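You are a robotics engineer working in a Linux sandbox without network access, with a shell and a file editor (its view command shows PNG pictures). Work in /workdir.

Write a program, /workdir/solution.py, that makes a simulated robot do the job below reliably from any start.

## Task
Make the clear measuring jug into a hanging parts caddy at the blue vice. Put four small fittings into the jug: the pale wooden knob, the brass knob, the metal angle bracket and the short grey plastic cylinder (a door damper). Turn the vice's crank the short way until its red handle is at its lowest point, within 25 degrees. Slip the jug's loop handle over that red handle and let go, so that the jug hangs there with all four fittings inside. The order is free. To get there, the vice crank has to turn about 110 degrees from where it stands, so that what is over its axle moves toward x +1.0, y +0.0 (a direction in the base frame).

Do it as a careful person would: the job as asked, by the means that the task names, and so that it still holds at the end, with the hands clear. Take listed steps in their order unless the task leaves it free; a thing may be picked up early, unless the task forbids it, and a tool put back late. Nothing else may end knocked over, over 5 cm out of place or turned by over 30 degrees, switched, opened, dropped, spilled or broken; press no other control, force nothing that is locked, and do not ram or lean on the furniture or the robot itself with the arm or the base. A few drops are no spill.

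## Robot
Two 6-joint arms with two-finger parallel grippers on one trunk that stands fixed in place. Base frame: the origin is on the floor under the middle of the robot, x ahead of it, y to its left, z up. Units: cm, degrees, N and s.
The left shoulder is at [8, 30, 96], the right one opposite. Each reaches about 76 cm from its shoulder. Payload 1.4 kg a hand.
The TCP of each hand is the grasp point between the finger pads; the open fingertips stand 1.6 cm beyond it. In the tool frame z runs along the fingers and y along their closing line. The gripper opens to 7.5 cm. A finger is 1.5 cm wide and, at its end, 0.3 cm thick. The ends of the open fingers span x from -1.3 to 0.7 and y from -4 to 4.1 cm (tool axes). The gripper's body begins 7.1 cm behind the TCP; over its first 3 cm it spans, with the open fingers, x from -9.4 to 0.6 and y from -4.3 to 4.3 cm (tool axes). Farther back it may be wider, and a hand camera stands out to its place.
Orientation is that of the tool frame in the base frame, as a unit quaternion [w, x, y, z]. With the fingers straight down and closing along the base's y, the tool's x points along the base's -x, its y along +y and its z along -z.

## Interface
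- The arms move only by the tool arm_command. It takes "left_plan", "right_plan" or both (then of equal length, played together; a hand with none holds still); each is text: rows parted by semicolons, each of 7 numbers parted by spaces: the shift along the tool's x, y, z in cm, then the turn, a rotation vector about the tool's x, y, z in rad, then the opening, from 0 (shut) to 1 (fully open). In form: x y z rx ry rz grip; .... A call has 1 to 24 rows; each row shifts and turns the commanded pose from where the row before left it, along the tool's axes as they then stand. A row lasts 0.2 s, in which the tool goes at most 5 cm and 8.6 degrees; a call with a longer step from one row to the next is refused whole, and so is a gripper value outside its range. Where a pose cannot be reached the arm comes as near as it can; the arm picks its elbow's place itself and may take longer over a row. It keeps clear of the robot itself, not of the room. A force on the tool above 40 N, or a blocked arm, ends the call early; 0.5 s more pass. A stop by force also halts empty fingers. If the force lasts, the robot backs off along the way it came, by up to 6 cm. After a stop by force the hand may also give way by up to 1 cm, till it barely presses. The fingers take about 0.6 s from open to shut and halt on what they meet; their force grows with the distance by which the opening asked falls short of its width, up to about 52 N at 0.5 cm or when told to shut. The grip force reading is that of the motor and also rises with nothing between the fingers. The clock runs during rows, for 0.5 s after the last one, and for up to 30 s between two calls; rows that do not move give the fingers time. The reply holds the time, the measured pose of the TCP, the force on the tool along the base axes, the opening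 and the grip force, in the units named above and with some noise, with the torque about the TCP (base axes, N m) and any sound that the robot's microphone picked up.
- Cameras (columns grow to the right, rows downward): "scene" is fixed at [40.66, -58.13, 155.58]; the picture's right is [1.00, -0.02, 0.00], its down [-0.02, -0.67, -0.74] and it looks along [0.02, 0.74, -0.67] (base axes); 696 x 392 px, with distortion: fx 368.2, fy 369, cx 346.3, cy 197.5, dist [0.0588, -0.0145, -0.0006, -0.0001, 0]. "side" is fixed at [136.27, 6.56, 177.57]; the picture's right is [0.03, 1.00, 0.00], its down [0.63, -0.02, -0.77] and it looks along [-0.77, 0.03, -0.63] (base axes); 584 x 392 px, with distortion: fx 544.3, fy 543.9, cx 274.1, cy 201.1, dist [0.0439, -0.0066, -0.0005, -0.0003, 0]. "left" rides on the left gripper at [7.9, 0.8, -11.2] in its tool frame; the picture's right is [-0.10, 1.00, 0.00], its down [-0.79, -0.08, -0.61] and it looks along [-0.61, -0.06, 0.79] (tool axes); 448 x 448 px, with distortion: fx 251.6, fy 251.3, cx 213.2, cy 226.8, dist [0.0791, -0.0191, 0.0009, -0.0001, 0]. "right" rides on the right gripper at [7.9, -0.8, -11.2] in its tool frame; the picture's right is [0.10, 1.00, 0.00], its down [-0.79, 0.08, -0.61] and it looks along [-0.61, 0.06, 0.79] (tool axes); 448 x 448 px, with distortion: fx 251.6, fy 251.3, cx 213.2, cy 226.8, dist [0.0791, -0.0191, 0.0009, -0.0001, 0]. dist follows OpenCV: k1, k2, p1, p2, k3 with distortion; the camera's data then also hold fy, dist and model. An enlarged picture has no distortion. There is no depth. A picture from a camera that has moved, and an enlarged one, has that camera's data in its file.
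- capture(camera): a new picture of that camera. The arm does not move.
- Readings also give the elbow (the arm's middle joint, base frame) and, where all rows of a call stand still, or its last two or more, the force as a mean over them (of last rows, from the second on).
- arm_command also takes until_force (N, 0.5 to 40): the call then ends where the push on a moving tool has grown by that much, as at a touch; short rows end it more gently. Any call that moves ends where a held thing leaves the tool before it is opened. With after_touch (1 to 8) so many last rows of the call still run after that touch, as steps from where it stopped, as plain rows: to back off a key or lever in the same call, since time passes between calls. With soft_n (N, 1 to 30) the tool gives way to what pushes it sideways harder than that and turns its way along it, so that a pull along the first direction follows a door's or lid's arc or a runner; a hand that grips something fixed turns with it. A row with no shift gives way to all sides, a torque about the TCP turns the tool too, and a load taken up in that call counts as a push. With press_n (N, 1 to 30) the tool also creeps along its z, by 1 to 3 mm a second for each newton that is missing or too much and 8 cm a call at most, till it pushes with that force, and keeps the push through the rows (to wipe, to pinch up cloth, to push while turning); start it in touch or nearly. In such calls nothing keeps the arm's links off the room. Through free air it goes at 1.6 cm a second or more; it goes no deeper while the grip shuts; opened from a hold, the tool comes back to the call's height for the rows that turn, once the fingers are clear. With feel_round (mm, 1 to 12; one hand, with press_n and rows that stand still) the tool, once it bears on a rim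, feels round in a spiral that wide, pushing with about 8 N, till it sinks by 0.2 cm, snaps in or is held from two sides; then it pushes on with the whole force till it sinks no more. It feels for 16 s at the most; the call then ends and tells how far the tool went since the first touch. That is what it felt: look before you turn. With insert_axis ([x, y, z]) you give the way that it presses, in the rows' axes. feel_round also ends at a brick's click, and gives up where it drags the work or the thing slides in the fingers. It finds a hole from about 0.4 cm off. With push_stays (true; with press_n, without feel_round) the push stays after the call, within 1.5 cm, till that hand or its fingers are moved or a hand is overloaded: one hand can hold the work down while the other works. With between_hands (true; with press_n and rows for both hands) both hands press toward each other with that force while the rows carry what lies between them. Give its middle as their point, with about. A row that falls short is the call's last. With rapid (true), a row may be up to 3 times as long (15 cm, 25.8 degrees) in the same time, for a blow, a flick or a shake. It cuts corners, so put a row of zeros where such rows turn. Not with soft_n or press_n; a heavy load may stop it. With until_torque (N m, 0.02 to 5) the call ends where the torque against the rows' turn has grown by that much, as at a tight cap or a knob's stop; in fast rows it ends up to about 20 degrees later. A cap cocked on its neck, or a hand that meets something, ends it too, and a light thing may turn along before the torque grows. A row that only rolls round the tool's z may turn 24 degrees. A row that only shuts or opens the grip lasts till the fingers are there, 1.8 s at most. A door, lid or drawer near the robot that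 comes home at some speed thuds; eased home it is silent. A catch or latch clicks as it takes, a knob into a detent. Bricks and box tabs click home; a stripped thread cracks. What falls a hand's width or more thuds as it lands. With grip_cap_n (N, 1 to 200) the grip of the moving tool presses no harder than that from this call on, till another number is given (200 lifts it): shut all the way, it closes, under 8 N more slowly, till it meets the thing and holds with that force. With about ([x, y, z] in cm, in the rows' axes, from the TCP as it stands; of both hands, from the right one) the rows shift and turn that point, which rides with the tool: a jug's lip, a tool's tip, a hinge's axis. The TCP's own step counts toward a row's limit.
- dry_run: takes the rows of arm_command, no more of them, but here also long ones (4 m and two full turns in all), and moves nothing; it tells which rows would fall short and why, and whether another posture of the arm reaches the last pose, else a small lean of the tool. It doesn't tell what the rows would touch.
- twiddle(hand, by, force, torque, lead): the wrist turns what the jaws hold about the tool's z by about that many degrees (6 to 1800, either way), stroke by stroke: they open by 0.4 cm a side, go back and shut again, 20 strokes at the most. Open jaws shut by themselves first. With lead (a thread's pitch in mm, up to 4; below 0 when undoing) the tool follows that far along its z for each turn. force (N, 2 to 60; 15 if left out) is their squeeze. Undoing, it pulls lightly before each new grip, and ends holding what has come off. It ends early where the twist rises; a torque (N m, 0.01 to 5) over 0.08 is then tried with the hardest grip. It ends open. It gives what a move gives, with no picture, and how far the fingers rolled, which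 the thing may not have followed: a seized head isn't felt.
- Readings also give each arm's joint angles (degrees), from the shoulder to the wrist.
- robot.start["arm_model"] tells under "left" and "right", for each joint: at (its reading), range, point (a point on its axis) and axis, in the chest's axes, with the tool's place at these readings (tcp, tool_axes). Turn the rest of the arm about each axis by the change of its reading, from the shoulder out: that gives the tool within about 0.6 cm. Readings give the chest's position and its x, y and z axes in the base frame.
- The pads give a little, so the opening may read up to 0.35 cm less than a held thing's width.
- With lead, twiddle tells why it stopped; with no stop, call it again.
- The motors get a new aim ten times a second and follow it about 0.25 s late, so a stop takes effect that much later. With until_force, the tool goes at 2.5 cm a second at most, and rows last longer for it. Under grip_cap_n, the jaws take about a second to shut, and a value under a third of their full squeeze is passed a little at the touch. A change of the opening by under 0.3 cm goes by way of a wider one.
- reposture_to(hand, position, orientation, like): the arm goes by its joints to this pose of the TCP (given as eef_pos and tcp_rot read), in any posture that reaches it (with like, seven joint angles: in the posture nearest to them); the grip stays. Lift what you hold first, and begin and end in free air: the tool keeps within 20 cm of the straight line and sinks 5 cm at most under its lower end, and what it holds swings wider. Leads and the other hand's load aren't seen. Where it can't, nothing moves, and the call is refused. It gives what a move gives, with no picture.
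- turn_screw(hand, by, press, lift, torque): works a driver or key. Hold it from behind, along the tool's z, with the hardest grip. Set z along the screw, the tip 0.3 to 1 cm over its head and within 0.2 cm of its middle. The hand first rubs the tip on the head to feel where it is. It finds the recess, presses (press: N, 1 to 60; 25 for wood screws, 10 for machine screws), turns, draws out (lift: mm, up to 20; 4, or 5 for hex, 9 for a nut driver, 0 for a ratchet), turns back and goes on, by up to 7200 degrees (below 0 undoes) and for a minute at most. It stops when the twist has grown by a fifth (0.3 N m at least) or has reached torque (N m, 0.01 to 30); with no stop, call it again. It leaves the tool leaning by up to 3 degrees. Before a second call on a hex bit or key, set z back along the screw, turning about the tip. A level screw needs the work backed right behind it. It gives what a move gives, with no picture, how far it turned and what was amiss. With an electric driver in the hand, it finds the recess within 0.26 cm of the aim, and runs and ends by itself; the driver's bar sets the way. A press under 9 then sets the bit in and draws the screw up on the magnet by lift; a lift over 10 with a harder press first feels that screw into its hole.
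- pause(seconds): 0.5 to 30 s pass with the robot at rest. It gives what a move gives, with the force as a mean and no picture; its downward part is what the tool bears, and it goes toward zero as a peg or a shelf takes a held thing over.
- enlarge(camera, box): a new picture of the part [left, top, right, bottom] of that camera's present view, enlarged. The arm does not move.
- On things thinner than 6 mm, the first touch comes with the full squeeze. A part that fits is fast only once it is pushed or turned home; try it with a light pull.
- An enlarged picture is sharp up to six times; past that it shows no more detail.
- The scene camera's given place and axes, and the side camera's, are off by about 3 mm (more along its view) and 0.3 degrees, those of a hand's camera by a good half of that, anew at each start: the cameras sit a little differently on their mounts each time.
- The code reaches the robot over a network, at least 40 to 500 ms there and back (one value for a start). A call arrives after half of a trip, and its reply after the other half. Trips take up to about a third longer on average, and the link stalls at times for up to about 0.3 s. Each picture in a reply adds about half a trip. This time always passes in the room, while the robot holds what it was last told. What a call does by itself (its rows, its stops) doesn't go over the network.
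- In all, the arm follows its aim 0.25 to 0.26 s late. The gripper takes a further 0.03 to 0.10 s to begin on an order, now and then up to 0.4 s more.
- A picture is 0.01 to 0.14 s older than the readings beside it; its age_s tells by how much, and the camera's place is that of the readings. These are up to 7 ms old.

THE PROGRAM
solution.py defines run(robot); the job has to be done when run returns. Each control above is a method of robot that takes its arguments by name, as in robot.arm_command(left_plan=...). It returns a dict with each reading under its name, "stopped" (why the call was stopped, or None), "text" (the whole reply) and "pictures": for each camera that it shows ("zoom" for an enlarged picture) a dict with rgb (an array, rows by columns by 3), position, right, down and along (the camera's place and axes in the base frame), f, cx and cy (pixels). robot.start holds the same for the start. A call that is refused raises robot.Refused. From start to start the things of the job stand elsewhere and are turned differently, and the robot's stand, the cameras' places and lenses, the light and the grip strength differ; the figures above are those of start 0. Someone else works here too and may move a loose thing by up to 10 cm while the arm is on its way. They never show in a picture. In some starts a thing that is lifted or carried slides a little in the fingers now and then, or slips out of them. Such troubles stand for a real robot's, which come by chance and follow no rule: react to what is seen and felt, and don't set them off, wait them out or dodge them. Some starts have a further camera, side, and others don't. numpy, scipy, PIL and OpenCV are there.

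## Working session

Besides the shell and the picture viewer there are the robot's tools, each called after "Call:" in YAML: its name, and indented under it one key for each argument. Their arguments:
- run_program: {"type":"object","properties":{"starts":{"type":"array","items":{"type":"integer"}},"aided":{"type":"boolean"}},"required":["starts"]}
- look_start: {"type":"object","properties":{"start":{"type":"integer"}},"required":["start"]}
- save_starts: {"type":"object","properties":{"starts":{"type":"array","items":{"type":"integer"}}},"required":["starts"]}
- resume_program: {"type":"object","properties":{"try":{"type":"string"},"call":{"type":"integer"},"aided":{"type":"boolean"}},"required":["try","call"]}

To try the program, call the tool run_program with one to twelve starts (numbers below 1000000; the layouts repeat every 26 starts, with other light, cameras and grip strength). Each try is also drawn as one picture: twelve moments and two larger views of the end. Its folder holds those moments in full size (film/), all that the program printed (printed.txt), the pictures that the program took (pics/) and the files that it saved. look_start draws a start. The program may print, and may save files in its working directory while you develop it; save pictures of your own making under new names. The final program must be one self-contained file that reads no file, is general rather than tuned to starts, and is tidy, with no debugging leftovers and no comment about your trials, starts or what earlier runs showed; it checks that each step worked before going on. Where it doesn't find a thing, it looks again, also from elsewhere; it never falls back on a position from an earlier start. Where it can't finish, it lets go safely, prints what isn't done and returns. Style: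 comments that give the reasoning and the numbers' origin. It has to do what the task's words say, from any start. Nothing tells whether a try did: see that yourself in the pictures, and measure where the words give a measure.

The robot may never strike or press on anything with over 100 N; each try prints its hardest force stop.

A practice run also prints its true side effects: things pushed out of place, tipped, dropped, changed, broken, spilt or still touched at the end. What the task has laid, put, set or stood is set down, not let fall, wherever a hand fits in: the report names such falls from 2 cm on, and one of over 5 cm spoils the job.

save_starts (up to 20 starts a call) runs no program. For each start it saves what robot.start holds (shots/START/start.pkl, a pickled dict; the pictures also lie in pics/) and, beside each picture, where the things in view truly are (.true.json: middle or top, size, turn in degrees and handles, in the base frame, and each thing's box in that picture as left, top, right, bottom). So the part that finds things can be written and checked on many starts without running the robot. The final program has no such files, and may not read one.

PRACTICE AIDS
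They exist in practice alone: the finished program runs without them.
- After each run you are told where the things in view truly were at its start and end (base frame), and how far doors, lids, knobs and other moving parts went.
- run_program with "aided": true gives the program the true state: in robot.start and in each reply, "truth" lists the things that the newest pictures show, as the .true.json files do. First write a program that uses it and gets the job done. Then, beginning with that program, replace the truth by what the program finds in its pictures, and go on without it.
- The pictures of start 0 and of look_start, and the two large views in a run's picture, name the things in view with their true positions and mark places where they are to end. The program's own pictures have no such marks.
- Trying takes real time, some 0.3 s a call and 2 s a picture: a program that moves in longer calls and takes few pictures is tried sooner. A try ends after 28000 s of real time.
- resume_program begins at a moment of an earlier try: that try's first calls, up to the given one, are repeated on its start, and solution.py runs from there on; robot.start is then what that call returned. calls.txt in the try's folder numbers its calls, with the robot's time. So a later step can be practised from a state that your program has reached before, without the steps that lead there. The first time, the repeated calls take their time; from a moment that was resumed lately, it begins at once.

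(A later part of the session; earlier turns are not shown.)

```bash
cd /workdir && cat src/g_steps.py
```

```text
# ---------------------------------------------------------------- the job

JUG_MASS, FITTING_MASS = 0.13, 0.025    # kg, as the joints' sag shows them; a fitting's mean
GOOD_FIT = 0.65                         # share of a fitting's outline that a close look must meet
VICE_MARKS = np.concatenate([s.points[s.points[:, Z] > s.high[Z] - 0.1][:4] for s in VICE[:4]])


def patch(x0, x1, y0, y1, heights=(1.0,)):
    """Points to look at, with some of the vice, since that calibrates a view."""
    points = np.stack(grid(np.linspace(x0, x1, 4), np.linspace(y0, y1, 5), heights), 1)
    return np.r_[points, VICE_MARKS[::3]]


# The free parts of the bench: before the vice (two), behind it (two) and beyond it.
FITTING_ZONES = [patch(-15, -9, 8, 32), patch(-15, 6, 25, 40), patch(-15, -9, 6, 18),
                 patch(-15, 12, 38, 56), patch(6, 15, 10, 38)]
JUG_ZONES = [patch(-12, 8, y, y + 24, (0, JUG_HEIGHT)) for y in (29, 40, 22)]


class Job(Workplace):
    def __init__(self, robot, arms, bench):
        super().__init__(robot, arms, bench)
        # The hand nearer to the free part of the bench does the filling.
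        self.filler = min(self.arms, key=lambda arm: length(arm.shoulder() - [0, 40, 0]))
        self.turned = self.hung = self.seen_hanging = False
        self.filled = set()
        self.doubts = []                # places where a close look failed to show a thing
        self.decoys = []                # places where nothing was to be seen or felt
        self.taken_from = None          # pose in which what a hand holds stood on the bench
        self.grasp = None               # the tool's pose in the frame of that thing
        self.posts = []                 # where the hanging was last watched from

    # ------------------------------------------------------------ getting about

    def travel(self, arm, goal, speed=BRISK):
        """Go to a pose, over rather than past the standing jug, since someone may shift that."""
        ends = spot(np.array([arm.tool(), goal]))

        def high(tools):
            tcp = spot(tools)
            floor = (ends[:, Z] - 1.5 + cdist(tcp[:, :2], ends[:, :2])).min(1)
            near = length(tcp[:, :2] - spot(self.jug)[:2]) < 18
            return ~near | (tcp[:, Z] > floor.clip(None, JUG_HEIGHT + 3))

        standing = self.jug is not None and slant(self.jug) < 5
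        arm.travel(goal, self.obstacles(arm), speed, high if standing else None)

    def park(self, arm):
        """Draw a hand back to its own side, out of the other's way."""
        goal = (inv(self.bench) @ shift(6, 30 * arm.side, 105) @ turn(Z, 30 * arm.side)
                @ shift(28) @ turn(Y, -25) @ DOWN)
        if apart(arm.tool(), goal)[0] > 4:
            self.travel(arm, goal)

    def view_of(self, arm, targets, distance, steep, unlike=()):
        self.travel(arm, arm.viewpoint(targets, self.obstacles(arm), VICE, distance, steep, unlike))
        return arm.look()

    def doubted_before(self, pose):
        """Note a failed close look. A thing found there twice from afar is trusted all the same."""
        before = any(length(spot(pose) - place) < 0.9 for place in self.doubts)
        self.doubts.append(spot(pose))
        return before

    # ------------------------------------------------------------ the crank

    def measure_crank(self, arm):
        targets = np.r_[np.repeat(peg_points(self.crank), 3, 0), peg_points(180), VICE_MARKS]
        eyes = []
        for _ in range(4):
            view = self.view_of(arm, targets, 28, (20, 60), eyes)
            angle = crank_angle(view) if view.calibrated else None
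            if angle is not None:
                self.crank = angle
                return
            eyes.append(view.eye)
        raise Trouble("the crank's red handle is not to be seen")

    def turn_crank(self):
        arm = max(self.arms, key=lambda arm: self.crank_stroke(arm)[0])
        self.park(self.other(arm))
        self.measure_crank(arm)
        for _ in range(3):
            if self.crank > 170:
                break
            merit, stroke = self.crank_stroke(arm)
            if merit == -np.inf:
                break
            arm.grip(0)
            self.travel(arm, stroke[0] @ OFF_THE_PEG)
            arm.slide(stroke[0] @ shift(-0.8))
            arm.follow(np.r_[[arm.joints()], arm.solve(stroke)], GENTLE)
            self.crank = 180
            arm.settle(stroke[-1], 0.5)
            # Back off the peg before rising, or the trailing joints would drag it on.
            arm.slide(stroke[-1] @ shift(-1.5))
            arm.slide(stroke[-1] @ OFF_THE_PEG)
            self.measure_crank(arm)
        self.turned = abs(self.crank - 180) < 22
        if not self.turned:
            raise Trouble("the crank did not come to its lowest point")

    # ------------------------------------------------------------ finding things

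    def find_jug(self, arm):
        """Look from above until it is clear where the jug stands and where its handle points."""
        self.jug, pose, eyes = None, None, []
        for zone in JUG_ZONES * 3:
            if pose is None:
                view = self.view_of(arm, zone, 40, (50, 89), eyes)
            else:
                x, y, _ = spot(pose)
                zone = patch(x - 8, x + 8, y - 8, y + 8, (3, JUG_HEIGHT))
                view = self.view_of(arm, zone, 33, (55, 89), eyes)
            pose, sure = locate_jug(view)
            if sure and arm.calibrated:
                self.jug = pose
                return
            eyes = eyes[-2:] + [view.eye]
        raise Trouble("the jug is not to be seen standing on the bench")

    def jug_in_place(self, arm):
        """From just over the jug, check that it has not been moved; if it has, find it anew."""
        seen = relocate_jug(arm.look(), self.jug)
        if seen is not None and apart(self.jug, seen)[0] < 1.2:
            self.jug = seen
        elif not self.doubted_before(self.jug):
            self.find_jug(arm)
            return False
        return True

    def find_fittings(self, zones, wanted):
        """Look over zones until the wanted fittings are found; later looks take weaker fits."""
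        eyes = []
        for zone in zones:
            missing = [name for name in wanted if name not in self.fittings]
            if missing:
                view = self.view_of(self.filler, zone, 29, (45, 89), eyes[-3:])
                taken = self.decoys + [spot(fitting.pose) for fitting in self.fittings.values()]
                least = 0.79 if len(eyes) < len(FITTING_ZONES) else 0.7
                self.fittings.update(locate_fittings(view, missing, self.jug, taken, least))
                eyes.append(view.eye)

    # ------------------------------------------------------------ taking and leaving

    def take(self, arm, name, pose, grasp, width, balls, mass=0.0):
        """Come down on a thing that stands at pose, pinch it where it is so wide, and lift it."""
        tool, opening = pose @ grasp, arm.opening
        try:
            for height in (2.5, 0):
                arm.slide(shift(z=height) @ tool)
                arm.settle(shift(z=height) @ tool)
            arm.grip(0)
            self.taken_from = pose
            self.hold(arm, grasp, balls, mass)
            arm.slide(shift(z=2.5) @ tool, 1.0)
            # The pads give by up to 0.35 cm, and a grip may sit a little beside the place meant.
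            if arm.width() < max(width - 0.7, 0.06):
                arm.hold()
                raise Trouble(f"the fingers do not hold the {name}")
        finally:
            if not len(arm.load):
                arm.grip(opening)
                arm.slide(shift(z=HOVER) @ tool)

    def hold(self, arm, grasp, balls, mass):
        self.grasp = grasp
        arm.hold(moved(inv(grasp), balls), mass)

    def bring(self, arm, pose):
        """Carry what a hand holds to pose, tipping it hardly more than it is at either end."""
        most = max(slant(pose), slant(arm.tool() @ inv(self.grasp))) + 10
        arm.travel(pose @ self.grasp, self.obstacles(arm, jug=not arm.mass), 2.0,
                   lambda tools: slant(tools @ inv(self.grasp)) < most)

    def set_down(self, arm, pose):
        """Stand what a hand holds on the bench and let go."""
        tool = pose @ self.grasp
        self.bring(arm, shift(z=2.5) @ pose)
        arm.settle(shift(z=2.5) @ tool, 0.3)
        arm.slide(shift(z=0.5) @ tool)
        if arm.mass:
            # From here on the bench bears the jug; it is looked for anew before it is touched again.
            arm.mass, self.jug = 0, None
        arm.slide(shift(z=-0.3) @ tool, 0.4)
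        self.let_go(arm, shift(z=HOVER) @ tool)

    def let_go(self, arm, away):
        width = arm.width()
        arm.grip(width + 0.7)
        arm.hold()
        arm.grip(np.clip(width + 1.3, RIM_OPENING, FULL_OPENING))
        arm.slide(away)

    def free_hands(self):
        """After a trouble, put whatever a hand still holds back on the bench."""
        for arm in self.arms:
            if len(arm.load):
                self.park(self.other(arm))
                places = np.r_[[self.taken_from], self.jug_places()] if arm.mass else self.taken_from[None]
                # Sitting otherwise in the fingers, the jug may have to go to another place.
                merit = self.pinch_merits(arm, places, self.grasp[None])[:, 0]
                merit[0] += 0.5
                self.set_down(arm, places[merit.argmax()])

    # ------------------------------------------------------------ filling

    def fetch(self, arm, name, tool, opening, width):
        """Pick a fitting up, after a close look at whether it still lies there."""
        believed = self.fittings[name]
        arm.opening = opening
        self.travel(arm, shift(z=HOVER) @ tool)
        pose, share = fit_fitting(arm.look(), believed.rest, spot(believed.pose), 1.2)
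        del self.fittings[name]
        if share < GOOD_FIT:
            if not self.doubted_before(believed.pose):
                raise Trouble(f"the {name} is not where it was")
            pose = believed.pose
        if believed.rest.symmetry == 1:
            pose = shift(*spot(pose)) @ shift(*-spot(believed.pose)) @ believed.pose
        distance, angle = apart(believed.pose, pose)
        if distance > 0.9 or angle > 12:
            self.fittings[name] = Fitting(name, believed.rest, pose)
            return False
        try:
            self.take(arm, name, pose, inv(believed.pose) @ tool, width, believed.rest.balls)
        except Trouble:
            if share < GOOD_FIT:
                self.decoys.append(spot(pose))
            raise
        self.filled.discard(name)
        arm.slide(shift(z=HOVER) @ pose @ self.grasp, 1.2)
        return True

    def put_in(self, arm, name, opening):
        """Lower the fitting in the hand as deep into the jug as the hand goes, and let go."""
        for _ in range(5):
            way, believed = self.way_in(arm, opening, arm.load), self.jug
            if way is None:
                raise Trouble("the jug is out of reach")
            self.travel(arm, way[0], 2.0)
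            if self.jug_in_place(arm):
                break
        else:
            raise Trouble("the jug does not stay in place")
        above, deep = shift(*(spot(self.jug) - spot(believed))) @ way
        arm.settle(above, 0.3)
        try:
            arm.slide(between(above, deep, 0.6))
            arm.settle(between(above, deep, 0.6), 0.3)
            arm.slide(deep)
            arm.grip(opening)
            arm.hold()
        finally:
            # Over the jug's mouth, one that slips out lands inside as well.
            if not len(arm.load):
                self.filled.add(name)
            arm.slide(above, 1.2)

    def put_next_in(self, arm):
        """Put in the fitting that is easiest to get, or first move the jug if that is needed."""
        grips = {name: self.fitting_grip(arm, fitting) for name, fitting in self.fittings.items()}
        name = max(grips, key=lambda name: grips[name][0])
        fitting, (merit, tool, opening, width) = self.fittings[name], grips[name]
        if merit == -np.inf and length(spot(fitting.pose) - spot(self.jug)) > 20:
            self.fittings.clear()
            raise Trouble("no grip fits the " + " or the ".join(grips))
        load = NO_LOAD if merit == -np.inf else moved(inv(tool) @ fitting.pose, fitting.rest.balls)
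        if not len(load) or self.way_in(arm, width + 1, load) is None:
            self.move_jug(hang=False)
        elif self.fetch(arm, name, tool, opening, width):
            self.put_in(arm, name, width + 1)

    def fill(self):
        def prepare():
            self.park(self.other(self.filler))
            if self.jug is None:
                self.find_jug(self.filler)

        prepare()
        self.find_fittings(FITTING_ZONES * 2, [name for name in RESTS if name not in self.filled])
        for _ in range(12):
            if self.fittings:
                self.put_next_in(self.filler)
                prepare()
        # What is still on the bench is not in the jug, whatever the fingers felt.
        self.find_fittings(FITTING_ZONES[1::-1], sorted(RESTS, key=lambda name: name in self.filled))
        if self.fittings:
            raise Trouble("the " + " and the ".join(self.fittings) + " stayed on the bench")

    # ------------------------------------------------------------ the jug

    def move_jug(self, hang=True):
        """Take the jug and hang it, or stand it where that or the filling will be easier."""
        if self.jug is None:
            self.park(self.other(self.filler))
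            self.find_jug(self.filler)
        arm, grasp, place = self.plan_jug(hang)
        self.park(self.other(arm))
        if not arm.calibrated:
            self.find_jug(arm)
        arm.opening = RIM_OPENING
        hover = shift(z=HOVER) @ self.jug @ grasp
        # From over its middle the camera has the whole rim in view.
        middle = shift(*(spot(self.jug) - spot(hover))[:2], 2) @ hover
        free, gap = arm.assess(middle[None, None], self.obstacles(arm))
        self.travel(arm, middle if free[0] > 4 and gap[0] > 1.5 else hover)
        if not self.jug_in_place(arm):
            return
        arm.slide(shift(z=HOVER) @ self.jug @ grasp, 1.5)
        try:
            mass = JUG_MASS + FITTING_MASS * len(self.filled)
            self.take(arm, "jug", self.jug, grasp, JUG_WALL, jug_balls(), mass)
            if place is None:
                self.poor_grips.append(grasp)   # only counts if it comes to another try
                self.hang(arm)
            else:
                self.set_down(arm, place)
        finally:
            if not self.hung and not len(arm.load):
                self.jug = None

    def post_watcher(self, arm, poses):
        """Bring the free hand to where it sees the handle's slot and the peg side by side."""
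        watcher, tools = self.other(arm), np.r_[poses, poses[-1:] @ shift(z=HOVER)] @ self.grasp
        obstacles = self.obstacles(watcher, jug=False) + jug_obstacles(poses[0]) + jug_obstacles(poses[2])
        obstacles += [solid for tool in tools for solid in arm.as_obstacles(tool)]
        targets = np.r_[carry(poses[0], jug_balls()[::2, :3]), carry(poses[1], chain(HANDLE, 1)),
                        peg_points(self.crank), VICE_MARKS]
        screens = VICE + [BENCH_TOP] + arm.as_screens(tools[0]) + arm.as_screens(tools[1])
        try:
            goal = watcher.viewpoint(targets, obstacles, screens, 28, (0, 80), self.posts, poses[0, :3, X])
            self.posts = self.posts[-1:] + [spot(goal @ watcher.mount)]
            watcher.travel(goal, obstacles)
        except Trouble as trouble:
            print("Only the fixed cameras can watch:", trouble)

    def watch(self, arm, believed, pivot):
        """The pose of the jug at the crank, as the free hand and the fixed cameras see it, or None."""
        views = [self.other(arm).look()]
        for name in ("scene", "side"):
            if name in self.robot.start["pictures"]:
                picture = self.robot.start["pictures"][name]
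                camera = inv(self.bench) @ camera_pose(picture)
                picture = enlarged(self.robot, name, spot(believed @ shift(3, 0, 9)), 15, View(picture, camera))
                views.append(View(picture, camera))
        # Only a view that shows the crank too tells where the jug is in relation to it.
        angles = [crank_angle(view, self.crank) for view in views]
        views = [view for view, angle in zip(views, angles) if angle is not None]
        if not views:
            return None
        self.crank = np.median([angle for angle in angles if angle is not None])
        return track_jug(views, believed, pivot, VICE + [BENCH_TOP] + arm.as_screens(arm.tool()))

    def check_grasp(self, arm):
        """See how the jug sits in the fingers; returns its pose, or None if it does not show."""
        seen = self.watch(arm, arm.tool() @ inv(self.grasp), arm.tool())
        if seen is not None:
            self.hold(arm, inv(seen) @ arm.tool(), jug_balls(), arm.mass)
        return seen

    def hanging_way(self, arm):
        merit, poses = self.ways_to_hang(arm, self.grasp[None])
        if merit[0] == -np.inf:
            raise Trouble("the jug cannot be hung as it sits in the fingers")
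        return poses[0]

    def slip_on(self, arm, poses):
        """Slide the handle onto the peg in short steps; returns False if it is seen to miss."""
        entry, on, _ = poses
        arm.settle(entry @ self.grasp, 0.3)
        for part in np.arange(1, 7) / 6:
            goal = between(entry, on, part) @ self.grasp
            if arm.nudge(goal) > 0.3:
                # Falling a whole step short means that the handle is up against the peg's tip.
                if part > 0.4 and goal[Y, 3] - arm.tool()[Y, 3] > 1.0:
                    return False
                arm.nudge(goal)
        seen = self.check_grasp(arm)
        peg = PEG_SLOT if seen is None else spot(inv(seen) @ shift(*peg_spot(self.crank, HANG_Y)))
        return (np.abs(peg - PEG_SLOT) < [1.4, 2.0, 2.5]).all()

    def lower_onto_peg(self, arm, poses):
        """Bring the peg into the handle's corner; returns whether the peg bears the jug."""
        now = arm.tool() @ inv(self.grasp)
        seat = shift(*(peg_spot(self.crank, HANG_Y) - spot(now @ shift(*PEG_SEAT)))) @ now
        arm.nudge(seat @ self.grasp)
        mass, arm.mass = arm.mass, 0.0
        try:
            for depth in (0.5, 1.1):
                arm.slide(shift(z=-depth) @ seat @ self.grasp, 0.3)
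                if arm.weigh() < mass / 2:
                    return True
        finally:
            arm.mass = mass if len(arm.load) else 0.0
        arm.slide(poses[1] @ self.grasp, 0.5)
        return False

    def onto_peg(self, arm, poses):
        """One go at the peg; unless that bears the jug in the end, the hand comes back off it."""
        borne = False
        try:
            borne = self.slip_on(arm, poses) and self.lower_onto_peg(arm, poses)
        finally:
            if not borne and len(arm.load):
                arm.slide(poses[0] @ self.grasp, 0.6)
        return borne

    def hang(self, arm):
        poses = self.hanging_way(arm)
        self.bring(arm, poses[0])
        self.post_watcher(arm, poses)
        for _ in range(8):
            seen = self.check_grasp(arm)
            if seen is None:
                self.post_watcher(arm, poses)
                continue
            poses = self.hanging_way(arm)
            distance, angle = apart(seen @ shift(*PEG_SLOT), poses[0] @ shift(*PEG_SLOT))
            if distance > 2 or angle > 9:
                # So large a correction changes how the jug sags, and the room that the arm needs.
                if angle > 15:
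                    self.park(self.other(arm))
                self.bring(arm, poses[0])
                if angle > 15:
                    self.post_watcher(arm, poses)
            elif self.onto_peg(arm, poses):
                self.release_jug(arm, poses)
                return
        raise Trouble("the jug's handle does not go onto the peg")

    def release_jug(self, arm, poses):
        """Open, draw the hand out along the jug's axis, and see whether the jug stays."""
        away = arm.tool() @ inv(self.grasp) @ shift(z=HOVER) @ self.grasp
        pivot = shift(*peg_spot(self.crank, HANG_Y))
        self.jug, self.hung, arm.mass = pivot @ turn(Y, -HANG_TILT) @ shift(*-PEG_SEAT), True, 0.0
        self.let_go(arm, away)
        self.robot.pause(seconds=2)     # for the swing to die down
        for _ in range(3):
            seen = self.watch(arm, self.jug, pivot)
            if seen is not None:
                self.jug, self.seen_hanging = seen, True
                return
            self.post_watcher(arm, poses)

    def hang_jug(self):
        for _ in range(8):
            if self.hung:
                return
            self.move_jug()
        raise Trouble("the jug never came to stand where it can be hung from")

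    # ------------------------------------------------------------ all together

    def attempt(self, step, tries):
        """Do a step, beginning it anew from what is then seen whenever something goes wrong."""
        for _ in range(tries):
            try:
                self.free_hands()
                return step()
            except Trouble as trouble:
                print("Trouble:", trouble)

    def withdraw(self):
        # The higher hand goes first, since it may be in the other's way.
        for arm in sorted(self.arms, key=lambda arm: -arm.tool()[Z, 3]):
            self.park(arm)

    def work(self):
        self.attempt(self.turn_crank, 3)
        self.attempt(self.fill, 10)
        if self.turned:
            self.attempt(self.hang_jug, 5)
        self.attempt(self.withdraw, 3)

    def left_undone(self):
        undone = [f"the {name} is not in the jug" for name in RESTS
                  if name not in self.filled or name in self.fittings]
        if not self.turned or abs(self.crank - 180) > 25:
            undone.append("the crank's handle is not at its lowest point")
        if not self.seen_hanging:
            undone.append("the jug is not seen to hang on the crank")
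        return undone


def run(robot):
    arms = [Arm(robot, "left"), Arm(robot, "right")]
    try:
        bench = find_bench(robot, arms)
    except Trouble as trouble:
        print("Trouble:", trouble)
        bench = None
    if bench is None:
        print("Not done: the vice is not to be seen, so nothing was touched.")
        return
    job = Job(robot, arms, bench)
    job.work()
    undone = job.left_undone()
    print("Not done: " + "; ".join(undone) + "." if undone else "Done.")
```

```bash
cd /workdir && cat src/a_geom.py src/b_shapes.py
```

```text
"""Make the measuring jug into a parts caddy that hangs on the vice's crank.

Order of work: find the vice, turn its crank, put the four fittings into the
standing jug, carry the jug by its rim to the crank and hang it there.

Poses are 4 x 4 matrices, lengths cm, angles degrees. All planning is done in
the bench frame: its origin is at bench height under the crank's axle, y runs
along the axle into the vice, z up. The hands' readings are some degrees off,
so each hand calibrates itself on the vice whenever its camera sees it.
"""
import itertools
import math

import cv2
import numpy as np
from scipy.spatial import ConvexHull
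from scipy.spatial.distance import cdist
from scipy.spatial.transform import Rotation

X, Y, Z = range(3)
EYE = np.eye(4)
inv = np.linalg.inv
RANDOM = np.random.default_rng(0)


class Trouble(Exception):
    """A step cannot be done as things stand."""


# ---------------------------------------------------------------- poses
# These take arrays as well, so that many candidates are handled at once.

def length(v):
    return np.linalg.norm(v, axis=-1)


def unit(v):
    return v / (length(v)[..., None] + 1e-12)


def wrap(angle):
    return (angle + 180) % 360 - 180


def heading(v):
    return np.degrees(np.arctan2(v[..., Y], v[..., X]))


def grid(*ranges):
    """All combinations of the ranges' values, as one flat array per range."""
    return [a.ravel() for a in np.meshgrid(*ranges, indexing="ij")]


def shift(x=0.0, y=0.0, z=0.0):
    offset = np.stack(np.broadcast_arrays(x, y, z), -1)
    pose = np.tile(EYE, offset.shape[:-1] + (1, 1))
    pose[..., :3, 3] = offset
    return pose


def turn(axis, angle):
    pose = np.tile(EYE, np.shape(angle) + (1, 1))
    i, j = (axis + 1) % 3, (axis + 2) % 3
    pose[..., i, i] = pose[..., j, j] = np.cos(np.radians(angle))
    pose[..., j, i] = np.sin(np.radians(angle))
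    pose[..., i, j] = -pose[..., j, i]
    return pose


def stand(x, y, yaw):
    """Pose of a thing that stands on the bench."""
    return shift(x, y) @ turn(Z, yaw)


def motion(v):
    """Pose from a shift and a rotation vector; amount() is the reverse."""
    pose = shift(*v[:3])
    pose[:3, :3] = Rotation.from_rotvec(v[3:], degrees=True).as_matrix()
    return pose


def amount(pose):
    return np.r_[pose[:3, 3], Rotation.from_matrix(pose[:3, :3]).as_rotvec(degrees=True)]


def between(a, b, part):
    return a @ motion(part * amount(inv(a) @ b))


def apart(a, b):
    """Distance and angle between two poses."""
    step = amount(inv(a) @ b)
    return length(step[:3]), length(step[3:])


def spot(pose):
    return pose[..., :3, 3]


def rotate(pose, vectors):
    return vectors @ np.swapaxes(pose[..., :3, :3], -1, -2)


def carry(pose, points):
    """Points (n x 3) of a pose's own frame, in the outer frame."""
    return rotate(pose, points) + spot(pose)[..., None, :]


def slant(pose):
    """Angle between a pose's z and the vertical."""
    return np.degrees(np.arccos(np.clip(pose[..., Z, Z], -1, 1)))


def derivative(function, x):
    at = function(x)
    return np.stack([(function(x + 1e-3 * e) - at) / 1e-3 for e in np.eye(len(x))], -1)


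# ---------------------------------------------------------------- arm kinematics
# Link lengths and ranges are those of robot.start["arm_model"]. Side is +1
# for the left arm and -1 for the right one, which is its mirror image.

DOWN = turn(Y, 180)                     # fingers down, closing along y
UPPER_ARM, WRIST_LINK = 26.4, 7.4
FOREARM = np.array([24.5, 0, 6.0])
WRIST_TO_TCP = np.array([4.4, 0, 16.62])
ELBOW_STRAIGHT = math.degrees(math.atan2(FOREARM[Z], FOREARM[X]))
JOINT_LOW = np.array([-148, -88, ELBOW_STRAIGHT + 8, -88, 2, -118])
JOINT_HIGH = np.array([173, 118, 175, 88, 178, 118])


def forward(joints, side):
    """Frames of elbow, forearm's end, wrist and tool, in the base frame."""
    q = np.moveaxis(joints, -1, 0)
    shoulder = shift(6, 30 * side, 96) @ turn(Z, -side * q[0]) @ shift(2) @ turn(Y, q[1])
    elbow = shoulder @ shift(z=UPPER_ARM) @ turn(Y, q[2] - 90)
    link = elbow @ shift(*FOREARM) @ turn(Y, q[3] - 90)
    wrist = link @ shift(z=-WRIST_LINK) @ turn(X, side * (q[4] - 90))
    return elbow, link, wrist, wrist @ turn(Z, side * q[5]) @ DOWN @ shift(*WRIST_TO_TCP)


def backward(tool, side):
    """Joint angles, elbow up, for a tool pose in the base frame; NaN out of reach."""
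    wrist = spot(tool @ shift(*-WRIST_TO_TCP)) - [6, 30 * side, 96]
    azimuth = heading(wrist)
    in_plane = turn(Z, -azimuth) @ tool
    swing = np.degrees(np.arcsin(np.clip(in_plane[..., Y, Z], -1, 1)))
    pitch = (np.degrees(np.arctan2(in_plane[..., X, Z], in_plane[..., Z, Z])) + 60) % 360 - 60
    roll = heading((turn(X, -swing) @ turn(Y, 180 - pitch) @ in_plane @ DOWN)[..., X])
    out = length(wrist[..., :2]) - 2 - WRIST_LINK * np.sin(np.radians(pitch))
    up = wrist[..., Z] - WRIST_LINK * np.cos(np.radians(pitch))
    forearm = length(FOREARM)
    cosine = (out ** 2 + up ** 2 - UPPER_ARM ** 2 - forearm ** 2) / (2 * UPPER_ARM * forearm)
    bend = np.arccos(np.where(np.abs(cosine) < 1, cosine, np.nan))
    shoulder = np.degrees(np.arctan2(out, up)
                          - np.arctan2(forearm * np.sin(bend), UPPER_ARM + forearm * cosine))
    elbow = np.degrees(bend) + ELBOW_STRAIGHT
    return np.stack([-side * azimuth, shoulder, elbow, pitch - shoulder - elbow,
                     90 + side * swing, side * roll], -1)


def leeway(joints):
    """Degrees to the nearest joint limit; negative where a pose is out of reach."""
    return np.nan_to_num(np.minimum(joints - JOINT_LOW, JOINT_HIGH - joints).min(-1), nan=-99)


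# ---------------------------------------------------------------- shapes
# All sizes were measured in enlarged pictures of the things.

COMPASS = unit(np.array([d for d in itertools.product((-1, 0, 1), repeat=3) if any(d)]))
FAR = 5.0                               # clearances beyond this are all alike


class Solid:
    """A convex body: an obstacle, a screen for the view, or a source of edges."""

    def __init__(self, points, crease=50):
        self.points = np.asarray(points, float)
        hull = ConvexHull(self.points)
        self.faces = np.unique(hull.equations.round(4), axis=0)
        # Bevel planes make the largest plane distance a close bound on the true one.
        bevels = np.c_[COMPASS, -(self.points @ COMPASS.T).max(0)]
        self.planes = np.r_[self.faces, bevels].astype(np.float32)
        self.low, self.high = self.points.min(0), self.points.max(0)
        face, corner = np.nonzero(hull.neighbors > np.arange(len(hull.neighbors))[:, None])
        normals = hull.equations[np.stack([face, hull.neighbors[face, corner]], 1), :3]
        flat = (normals[:, 0] * normals[:, 1]).sum(1)
        ends = hull.simplices[face[:, None], (corner[:, None] + [1, 2]) % 3]
        self.edges, self.normals = self.points[ends[flat < 0.9995]], normals[flat < 0.9995]
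        self.sharp = flat[flat < 0.9995] < math.cos(math.radians(crease))

    def distance(self, points):
        return (self.planes[:, :3] @ points.T + self.planes[:, 3:]).max(0)

    def hides(self, points, eye):
        """Whether the line from a point to the eye passes through the body."""
        height = points @ self.faces[:, :3].T + self.faces[:, 3] + 0.08
        rate = (eye - points) @ self.faces[:, :3].T
        crossing = -height / np.where(np.abs(rate) < 1e-9, 1e-9, rate)
        enters = np.where(rate <= -1e-9, crossing, 0).max(-1).clip(0)
        return enters < np.where(rate > -1e-9, crossing, 1).min(-1).clip(None, 1)


def box(x0, x1, y0, y1, z0, z1, bevel=0.0):
    b = bevel
    corners = np.stack(grid([x0 + b, x1 - b], [y0 + b, y1 - b], [z0 + b, z1 - b]), 1)
    return (corners[:, None] + b * COMPASS).reshape(-1, 3) if b else corners


def lathe(axis, *profile, sides=20):
    """Points of a turned body from (radius, place along the axis) pairs."""
    angles = np.arange(sides) * 2 * np.pi / sides
    points = [[r * math.cos(a), r * math.sin(a), h] for r, h in profile for a in angles]
    return np.roll(points, (axis + 1) % 3, axis=1)


def chain(points, spacing):
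    """Points strung along a polyline."""
    points = np.asarray(points, float)
    legs = [np.linspace(a, b, math.ceil(length((b - a)[:3]) / spacing), endpoint=False)
            for a, b in zip(points, points[1:])]
    return np.concatenate(legs + [points[-1:]])


def hidden(points, eye, solids):
    return np.any([s.hides(points, eye) for s in solids], axis=0)


def clockwise(points, ways, eye, inward):
    """Edge directions turned so that the eye sees the body on their right."""
    return ways * np.sign((np.cross(points - eye, ways) * inward).sum(-1))[..., None]


def outline(solids, eye, spacing):
    """Points and directions along the silhouettes and sharp edges that the eye sees."""
    found = []
    for solid in solids:
        start, run = solid.edges[:, 0], solid.edges[:, 1] - solid.edges[:, 0]
        facing = np.einsum("ijk,ik->ij", solid.normals, eye - start) > 0
        shown = (facing[:, 0] != facing[:, 1]) | (facing[:, 0] & solid.sharp)
        ends = np.cumsum(length(run) * shown)
        along = np.arange(spacing / 2, ends[-1], spacing)
        edge = np.searchsorted(ends, along)
        ways = unit(run[edge])
        points = solid.edges[edge, 1] - ways * (ends[edge] - along)[:, None]
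        ways = clockwise(points, ways, eye, solid.points.mean(0) - points)
        others = [s for s in solids if s is not solid]
        free = ~hidden(points, eye, others) if others else np.ones(len(points), bool)
        found.append(np.c_[points, ways][free])
    found = np.concatenate(found)
    return found[:, :3], found[:, 3:]


def moved(pose, balls):
    """Balls (rows of x, y, z, radius) of a pose's own frame, in the outer frame."""
    return np.c_[carry(pose, balls[:, :3]), balls[:, 3]]


def clearance(balls, radii, obstacles):
    """Least gap between balls (... x n x 3) and obstacles, FAR at the most."""
    points = balls.reshape(-1, 3).astype(np.float32)
    radius = np.broadcast_to(radii, balls.shape[:-1]).ravel()
    gap = np.full(len(points), FAR)
    x, y, z = points.T.copy()
    for thing in obstacles:
        low, high = thing.low - FAR - radii.max(), thing.high + FAR + radii.max()
        near = np.nonzero((x > low[X]) & (x < high[X]) & (y > low[Y]) & (y < high[Y])
                          & (z > low[Z]) & (z < high[Z]))[0]
        if len(near):
            gap[near] = np.minimum(gap[near], thing.distance(points[near]) - radius[near])
    return gap.reshape(balls.shape[:-1]).min(-1)


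# The vice, bolted to a corner of the bench.
BENCH_HEIGHT = 86.0                     # over the floor
BENCH_FRONT, BENCH_END = -15.92, 6.04   # x and y of the two edges at that corner
BENCH_BACK, BENCH_WALL = 16.5, 68.0     # where the boring machine and the wall begin
AXLE_HEIGHT, CRANK_RADIUS = 5.2, 6.0
PEG_RADIUS, PEG_TIP, PEG_ROOT = 1.07, -8.73, -1.94   # the peg is the crank's red handle
CRANK_START = 70.0                      # from the top toward +x: the task's 110 short of 180


def jaw(*profile):
    return Solid([[x, y, z] for x in (-5.92, 5.92) for y, z in profile], crease=25)


VICE = [Solid(box(-7.46, 7.46, 6.94, 24.9, 0, 1.69, 0.4)),
        Solid(box(-3.49, 3.49, 10.99, 23.84, 1.2, 8.41, 0.6)),
        jaw((10.98, 8.58), (16.81, 8.58), (12.94, 13.44), (10.98, 13.44)),
        jaw((2.92, 7.87), (8.16, 7.87), (8.16, 13.44), (6.3, 13.44)),
        Solid(box(2.48, 3.56, 2.82, 6.73, 2.58, 8)),
        Solid(box(-3.56, -2.48, 2.82, 6.73, 2.58, 8)),
        Solid(box(-2.15, 2.15, -0.06, 12, 3.01, 7.39))]
BOLTS = [Solid(lathe(Z, (0.82, 1), (0.82, 2.24), sides=6) + [x, y, 0])
         for x in (-5.53, 5.53) for y in (9.4, 22.41)]
BENCH_TOP = Solid(box(BENCH_FRONT, 60, BENCH_END, 90, -2.42, 0))
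ROOM = [Solid(box(BENCH_FRONT, 60, BENCH_END - 1, 90, -80, -2.42)),     # drawers with handles
        Solid(box(BENCH_BACK, 60, BENCH_END, 90, 0, 70)),
        Solid(box(-90, 60, BENCH_WALL, 90, -80, 90))]
CRANK_PARTS = [lathe(Y, (1.39, -2.7), (1.39, -0.36)),
               lathe(Z, (0.51, -4), (0.51, CRANK_RADIUS)) + [0, -1.79, 0],
               lathe(Y, (1.27, -3.01), (1.27, -0.74)) + [0, 0, -4.8],
               lathe(Y, (PEG_RADIUS - 0.3, PEG_TIP), (PEG_RADIUS, PEG_TIP + 0.3),
                     (PEG_RADIUS, PEG_ROOT)) + [0, 0, CRANK_RADIUS]]


def crank_pose(angle):
    return shift(z=AXLE_HEIGHT) @ turn(Y, angle)


def crank_solids(angle):
    """Hub, arm, counterweight and, last, the peg."""
    return [Solid(carry(crank_pose(angle), part)) for part in CRANK_PARTS]


def peg_spot(angle, y):
    return spot(crank_pose(angle) @ shift(0, y, CRANK_RADIUS))


# The jug: origin in the middle of its foot, x toward the handle.
JUG_HEIGHT, JUG_FOOT, JUG_RIM, JUG_WALL = 14.5, 5.05, 5.95, 0.3
HANDLE = np.array([[5.7, 0, 13.35], [8.45, 0, 13.3], [9.58, 0, 12.0], [9.3, 0, 3.6]])   # its axis
HANDLE_DEPTH, HANDLE_WIDTH = 1.14, 2.2
SPOUT = np.array([[a, 1.22 * math.exp(-(a / 17.4) ** 2)] for a in range(-32, 33, 4)])   # angle, bulge


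def jug_radius(height):
    return JUG_FOOT + (JUG_RIM - JUG_FOOT) * np.clip(height / JUG_HEIGHT, 0, 1)


class JugWall:
    """The jug's thin wall as an obstacle, hollow so that fingers can go inside."""

    def __init__(self, pose):
        self.into = inv(pose)
        corners = carry(pose, box(-JUG_RIM, JUG_RIM, -JUG_RIM, JUG_RIM, 0, JUG_HEIGHT))
        self.low, self.high = corners.min(0), corners.max(0)

    def distance(self, points):
        x, y, z = carry(self.into, points).T
        off_wall = np.abs(np.hypot(x, y) - jug_radius(z) + JUG_WALL / 2)
        return np.hypot(off_wall, (np.abs(z - JUG_HEIGHT / 2) - JUG_HEIGHT / 2).clip(0)) - JUG_WALL / 2


def jug_obstacles(pose):
    """Spout, handle and, last, the wall."""
    parts = [box(-7.2, -5.5, -1.8, 1.8, 12, JUG_HEIGHT), box(5.8, 10.1, -1, 1, 3.5, 14)]
    return [Solid(carry(pose, part)) for part in parts] + [JugWall(pose)]


def jug_balls():
    """The jug as a load: rows of x, y, z, radius."""
    rings = [lathe(Z, (jug_radius(z) - 1, z), sides=14) for z in (1, 5, 9.5, JUG_HEIGHT - 1)]
    body = np.concatenate(rings + [[[-6.2, 0, JUG_HEIGHT - 1]], chain(HANDLE, 1.5)])
    return np.c_[body, np.ones(len(body))]


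class Rest:
    """One way in which a fitting can lie on the bench, and how to pinch it then.

    A grip is (x, y, height of the fingertips, directions of the closing line,
    width held, largest lean of the closing line), all in the resting frame.
    """

    def __init__(self, parts, grips, pose=EYE, symmetry=360):
        parts = [carry(pose, part) for part in parts]
        every = np.concatenate(parts)
        middle = (every.min(0) + every.max(0)) / 2
        self.parts = [part - [middle[X], middle[Y], every[:, Z].min()] for part in parts]
        self.solids = [Solid(part) for part in self.parts]
        self.grips, self.symmetry = grips, symmetry
        corners = np.concatenate(self.parts)
        corners = corners[np.unique((corners @ COMPASS.T).argmax(0))]
        self.balls = np.c_[corners, np.zeros(len(corners))]     # as a load


KNOB = [lathe(Z, (1.45, 0), (1.7, 0.3), (1.7, 0.65), (0.7, 1.4)), lathe(Z, (0.68, 1.2), (0.68, 2.6))]
DAMPER = [box(-3.1, 1.4, -0.8, 0.8, 0, 1.4, 0.25), lathe(X, (0.35, 1.2), (0.35, 3.1), sides=12) + [0, 0, 0.7]]
BRACKET = [box(-2, 2, -1.5, 1.5, 0, 0.2), box(-2, -1.8, -1.5, 1.5, 0, 4)]
# The first rest is the usual one; a fitting that has slipped may lie in the others.
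KNOB_RESTS = [Rest(KNOB, [(0, 0, 1.4, range(0, 180, 15), 1.3, 12)], symmetry=1),
              Rest(KNOB, [(-0.5, 0, 0.8, [90], 3.4, 10), (0.8, 0, 0.3, [90], 1.3, 10)], turn(Y, 117))]
# The wooden and the brass knob have one shape and both go in, so they need not be told apart.
RESTS = {"first knob": KNOB_RESTS,
         "second knob": KNOB_RESTS,
         "damper": [Rest(DAMPER, [(x, 0, 0.3, [90], 1.6, 16) for x in (-0.8, -1.6, 0.2, -2.4)]
                         + [(0, 0, 0.3, [0], 6.2, 4)])],
         "bracket": [Rest(BRACKET, [(-1.8, 0, 1.6, [90], 3.0, 8), (-1.9, 0, 2.4, [0], 0.2, 12)]),
                     Rest(BRACKET, [(0.3, 1.9, 1.2, [90], 0.2, 12), (-1.9, -0.3, 1.2, [0], 0.2, 12)],
                          turn(X, 90)),
                     Rest(BRACKET, [(0, 0, 1.2, [90], 3.0, 8)], turn(Y, 135), symmetry=180)]}


class Fitting:
    def __init__(self, name, rest, pose):
        self.name, self.rest, self.pose = name, rest, pose
        self.solids = [Solid(carry(pose, part)) for part in rest.parts]


# The hand, in the tool frame. A finger is a triangular plate, thin at the tip;
# its rim is given as x, z and the thickness there.
FINGERTIP, FINGER_EDGE, FULL_OPENING = 1.6, 0.7, 7.5
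FINGER_RIM = np.array([[0.7, -5.8, 2.55], [0.7, -4.7, 2.55], [0.7, -1.2, 0.9], [0.7, 1.6, 0.3],
                       [-0.5, 1.6, 0.3], [-3.3, -1.2, 0.9], [-6.0, -3.6, 2.1],
                       [-9.4, -4.8, 2.55], [-9.4, -5.8, 2.55]])


def finger_points(rim, opening, side):
    x, z, thickness = np.tile(rim, (2, 1)).T
    thickness[:len(rim)] = 0
    return np.stack([x, side * (opening / 2 + thickness), z], 1)


def hand_parts(opening):
    """Corner points of the convex pieces of the hand that its own camera sees."""
    pieces = [FINGER_RIM[2:6], FINGER_RIM[[0, 1, 2, 5, 6]], FINGER_RIM[[0, 1, 6, 7, 8]]]
    return [finger_points(piece, opening, side) for piece in pieces for side in (1, -1)] + [
        box(-9.4, 0.7, -4.3, 4.3, -8.2, -5.8), lathe(Z, (3, -8), (3, -14), sides=8) - [4.4, 0, 0]]


def hand_balls(opening):
    """The hand as rows of x, y, z, radius: fingers, rails, motor, wrist and camera."""
    rim = np.r_[chain(FINGER_RIM[1:-1], 1.0), [[-1.5, -2.5, 1.5], [-3.5, -4.5, 2.5]]]
    fingers = np.concatenate([finger_points(rim, opening, side) for side in (1, -1)])
    rails = [[x, y, -7, 1.45] for x, y in
             ((-8.2, -3.1), (-0.5, -3.1), (-0.5, 3.1), (-8.2, 3.1), (-8.2, -3.1))]
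    return np.concatenate([np.c_[fingers, np.zeros(len(fingers))], chain(rails, 1.6),
                           chain([[-4.4, 0, -9, 3.1], [-4.4, 0, -17, 3.5]], 2.7),
                           chain([[-1, 0, -11.9, 0.8], [7, 0, -11.9, 0.8]], 1.4),
                           [[-8, 0, -9.2, 1.8], [8.7, 0, -11.7, 2.2]]])
```

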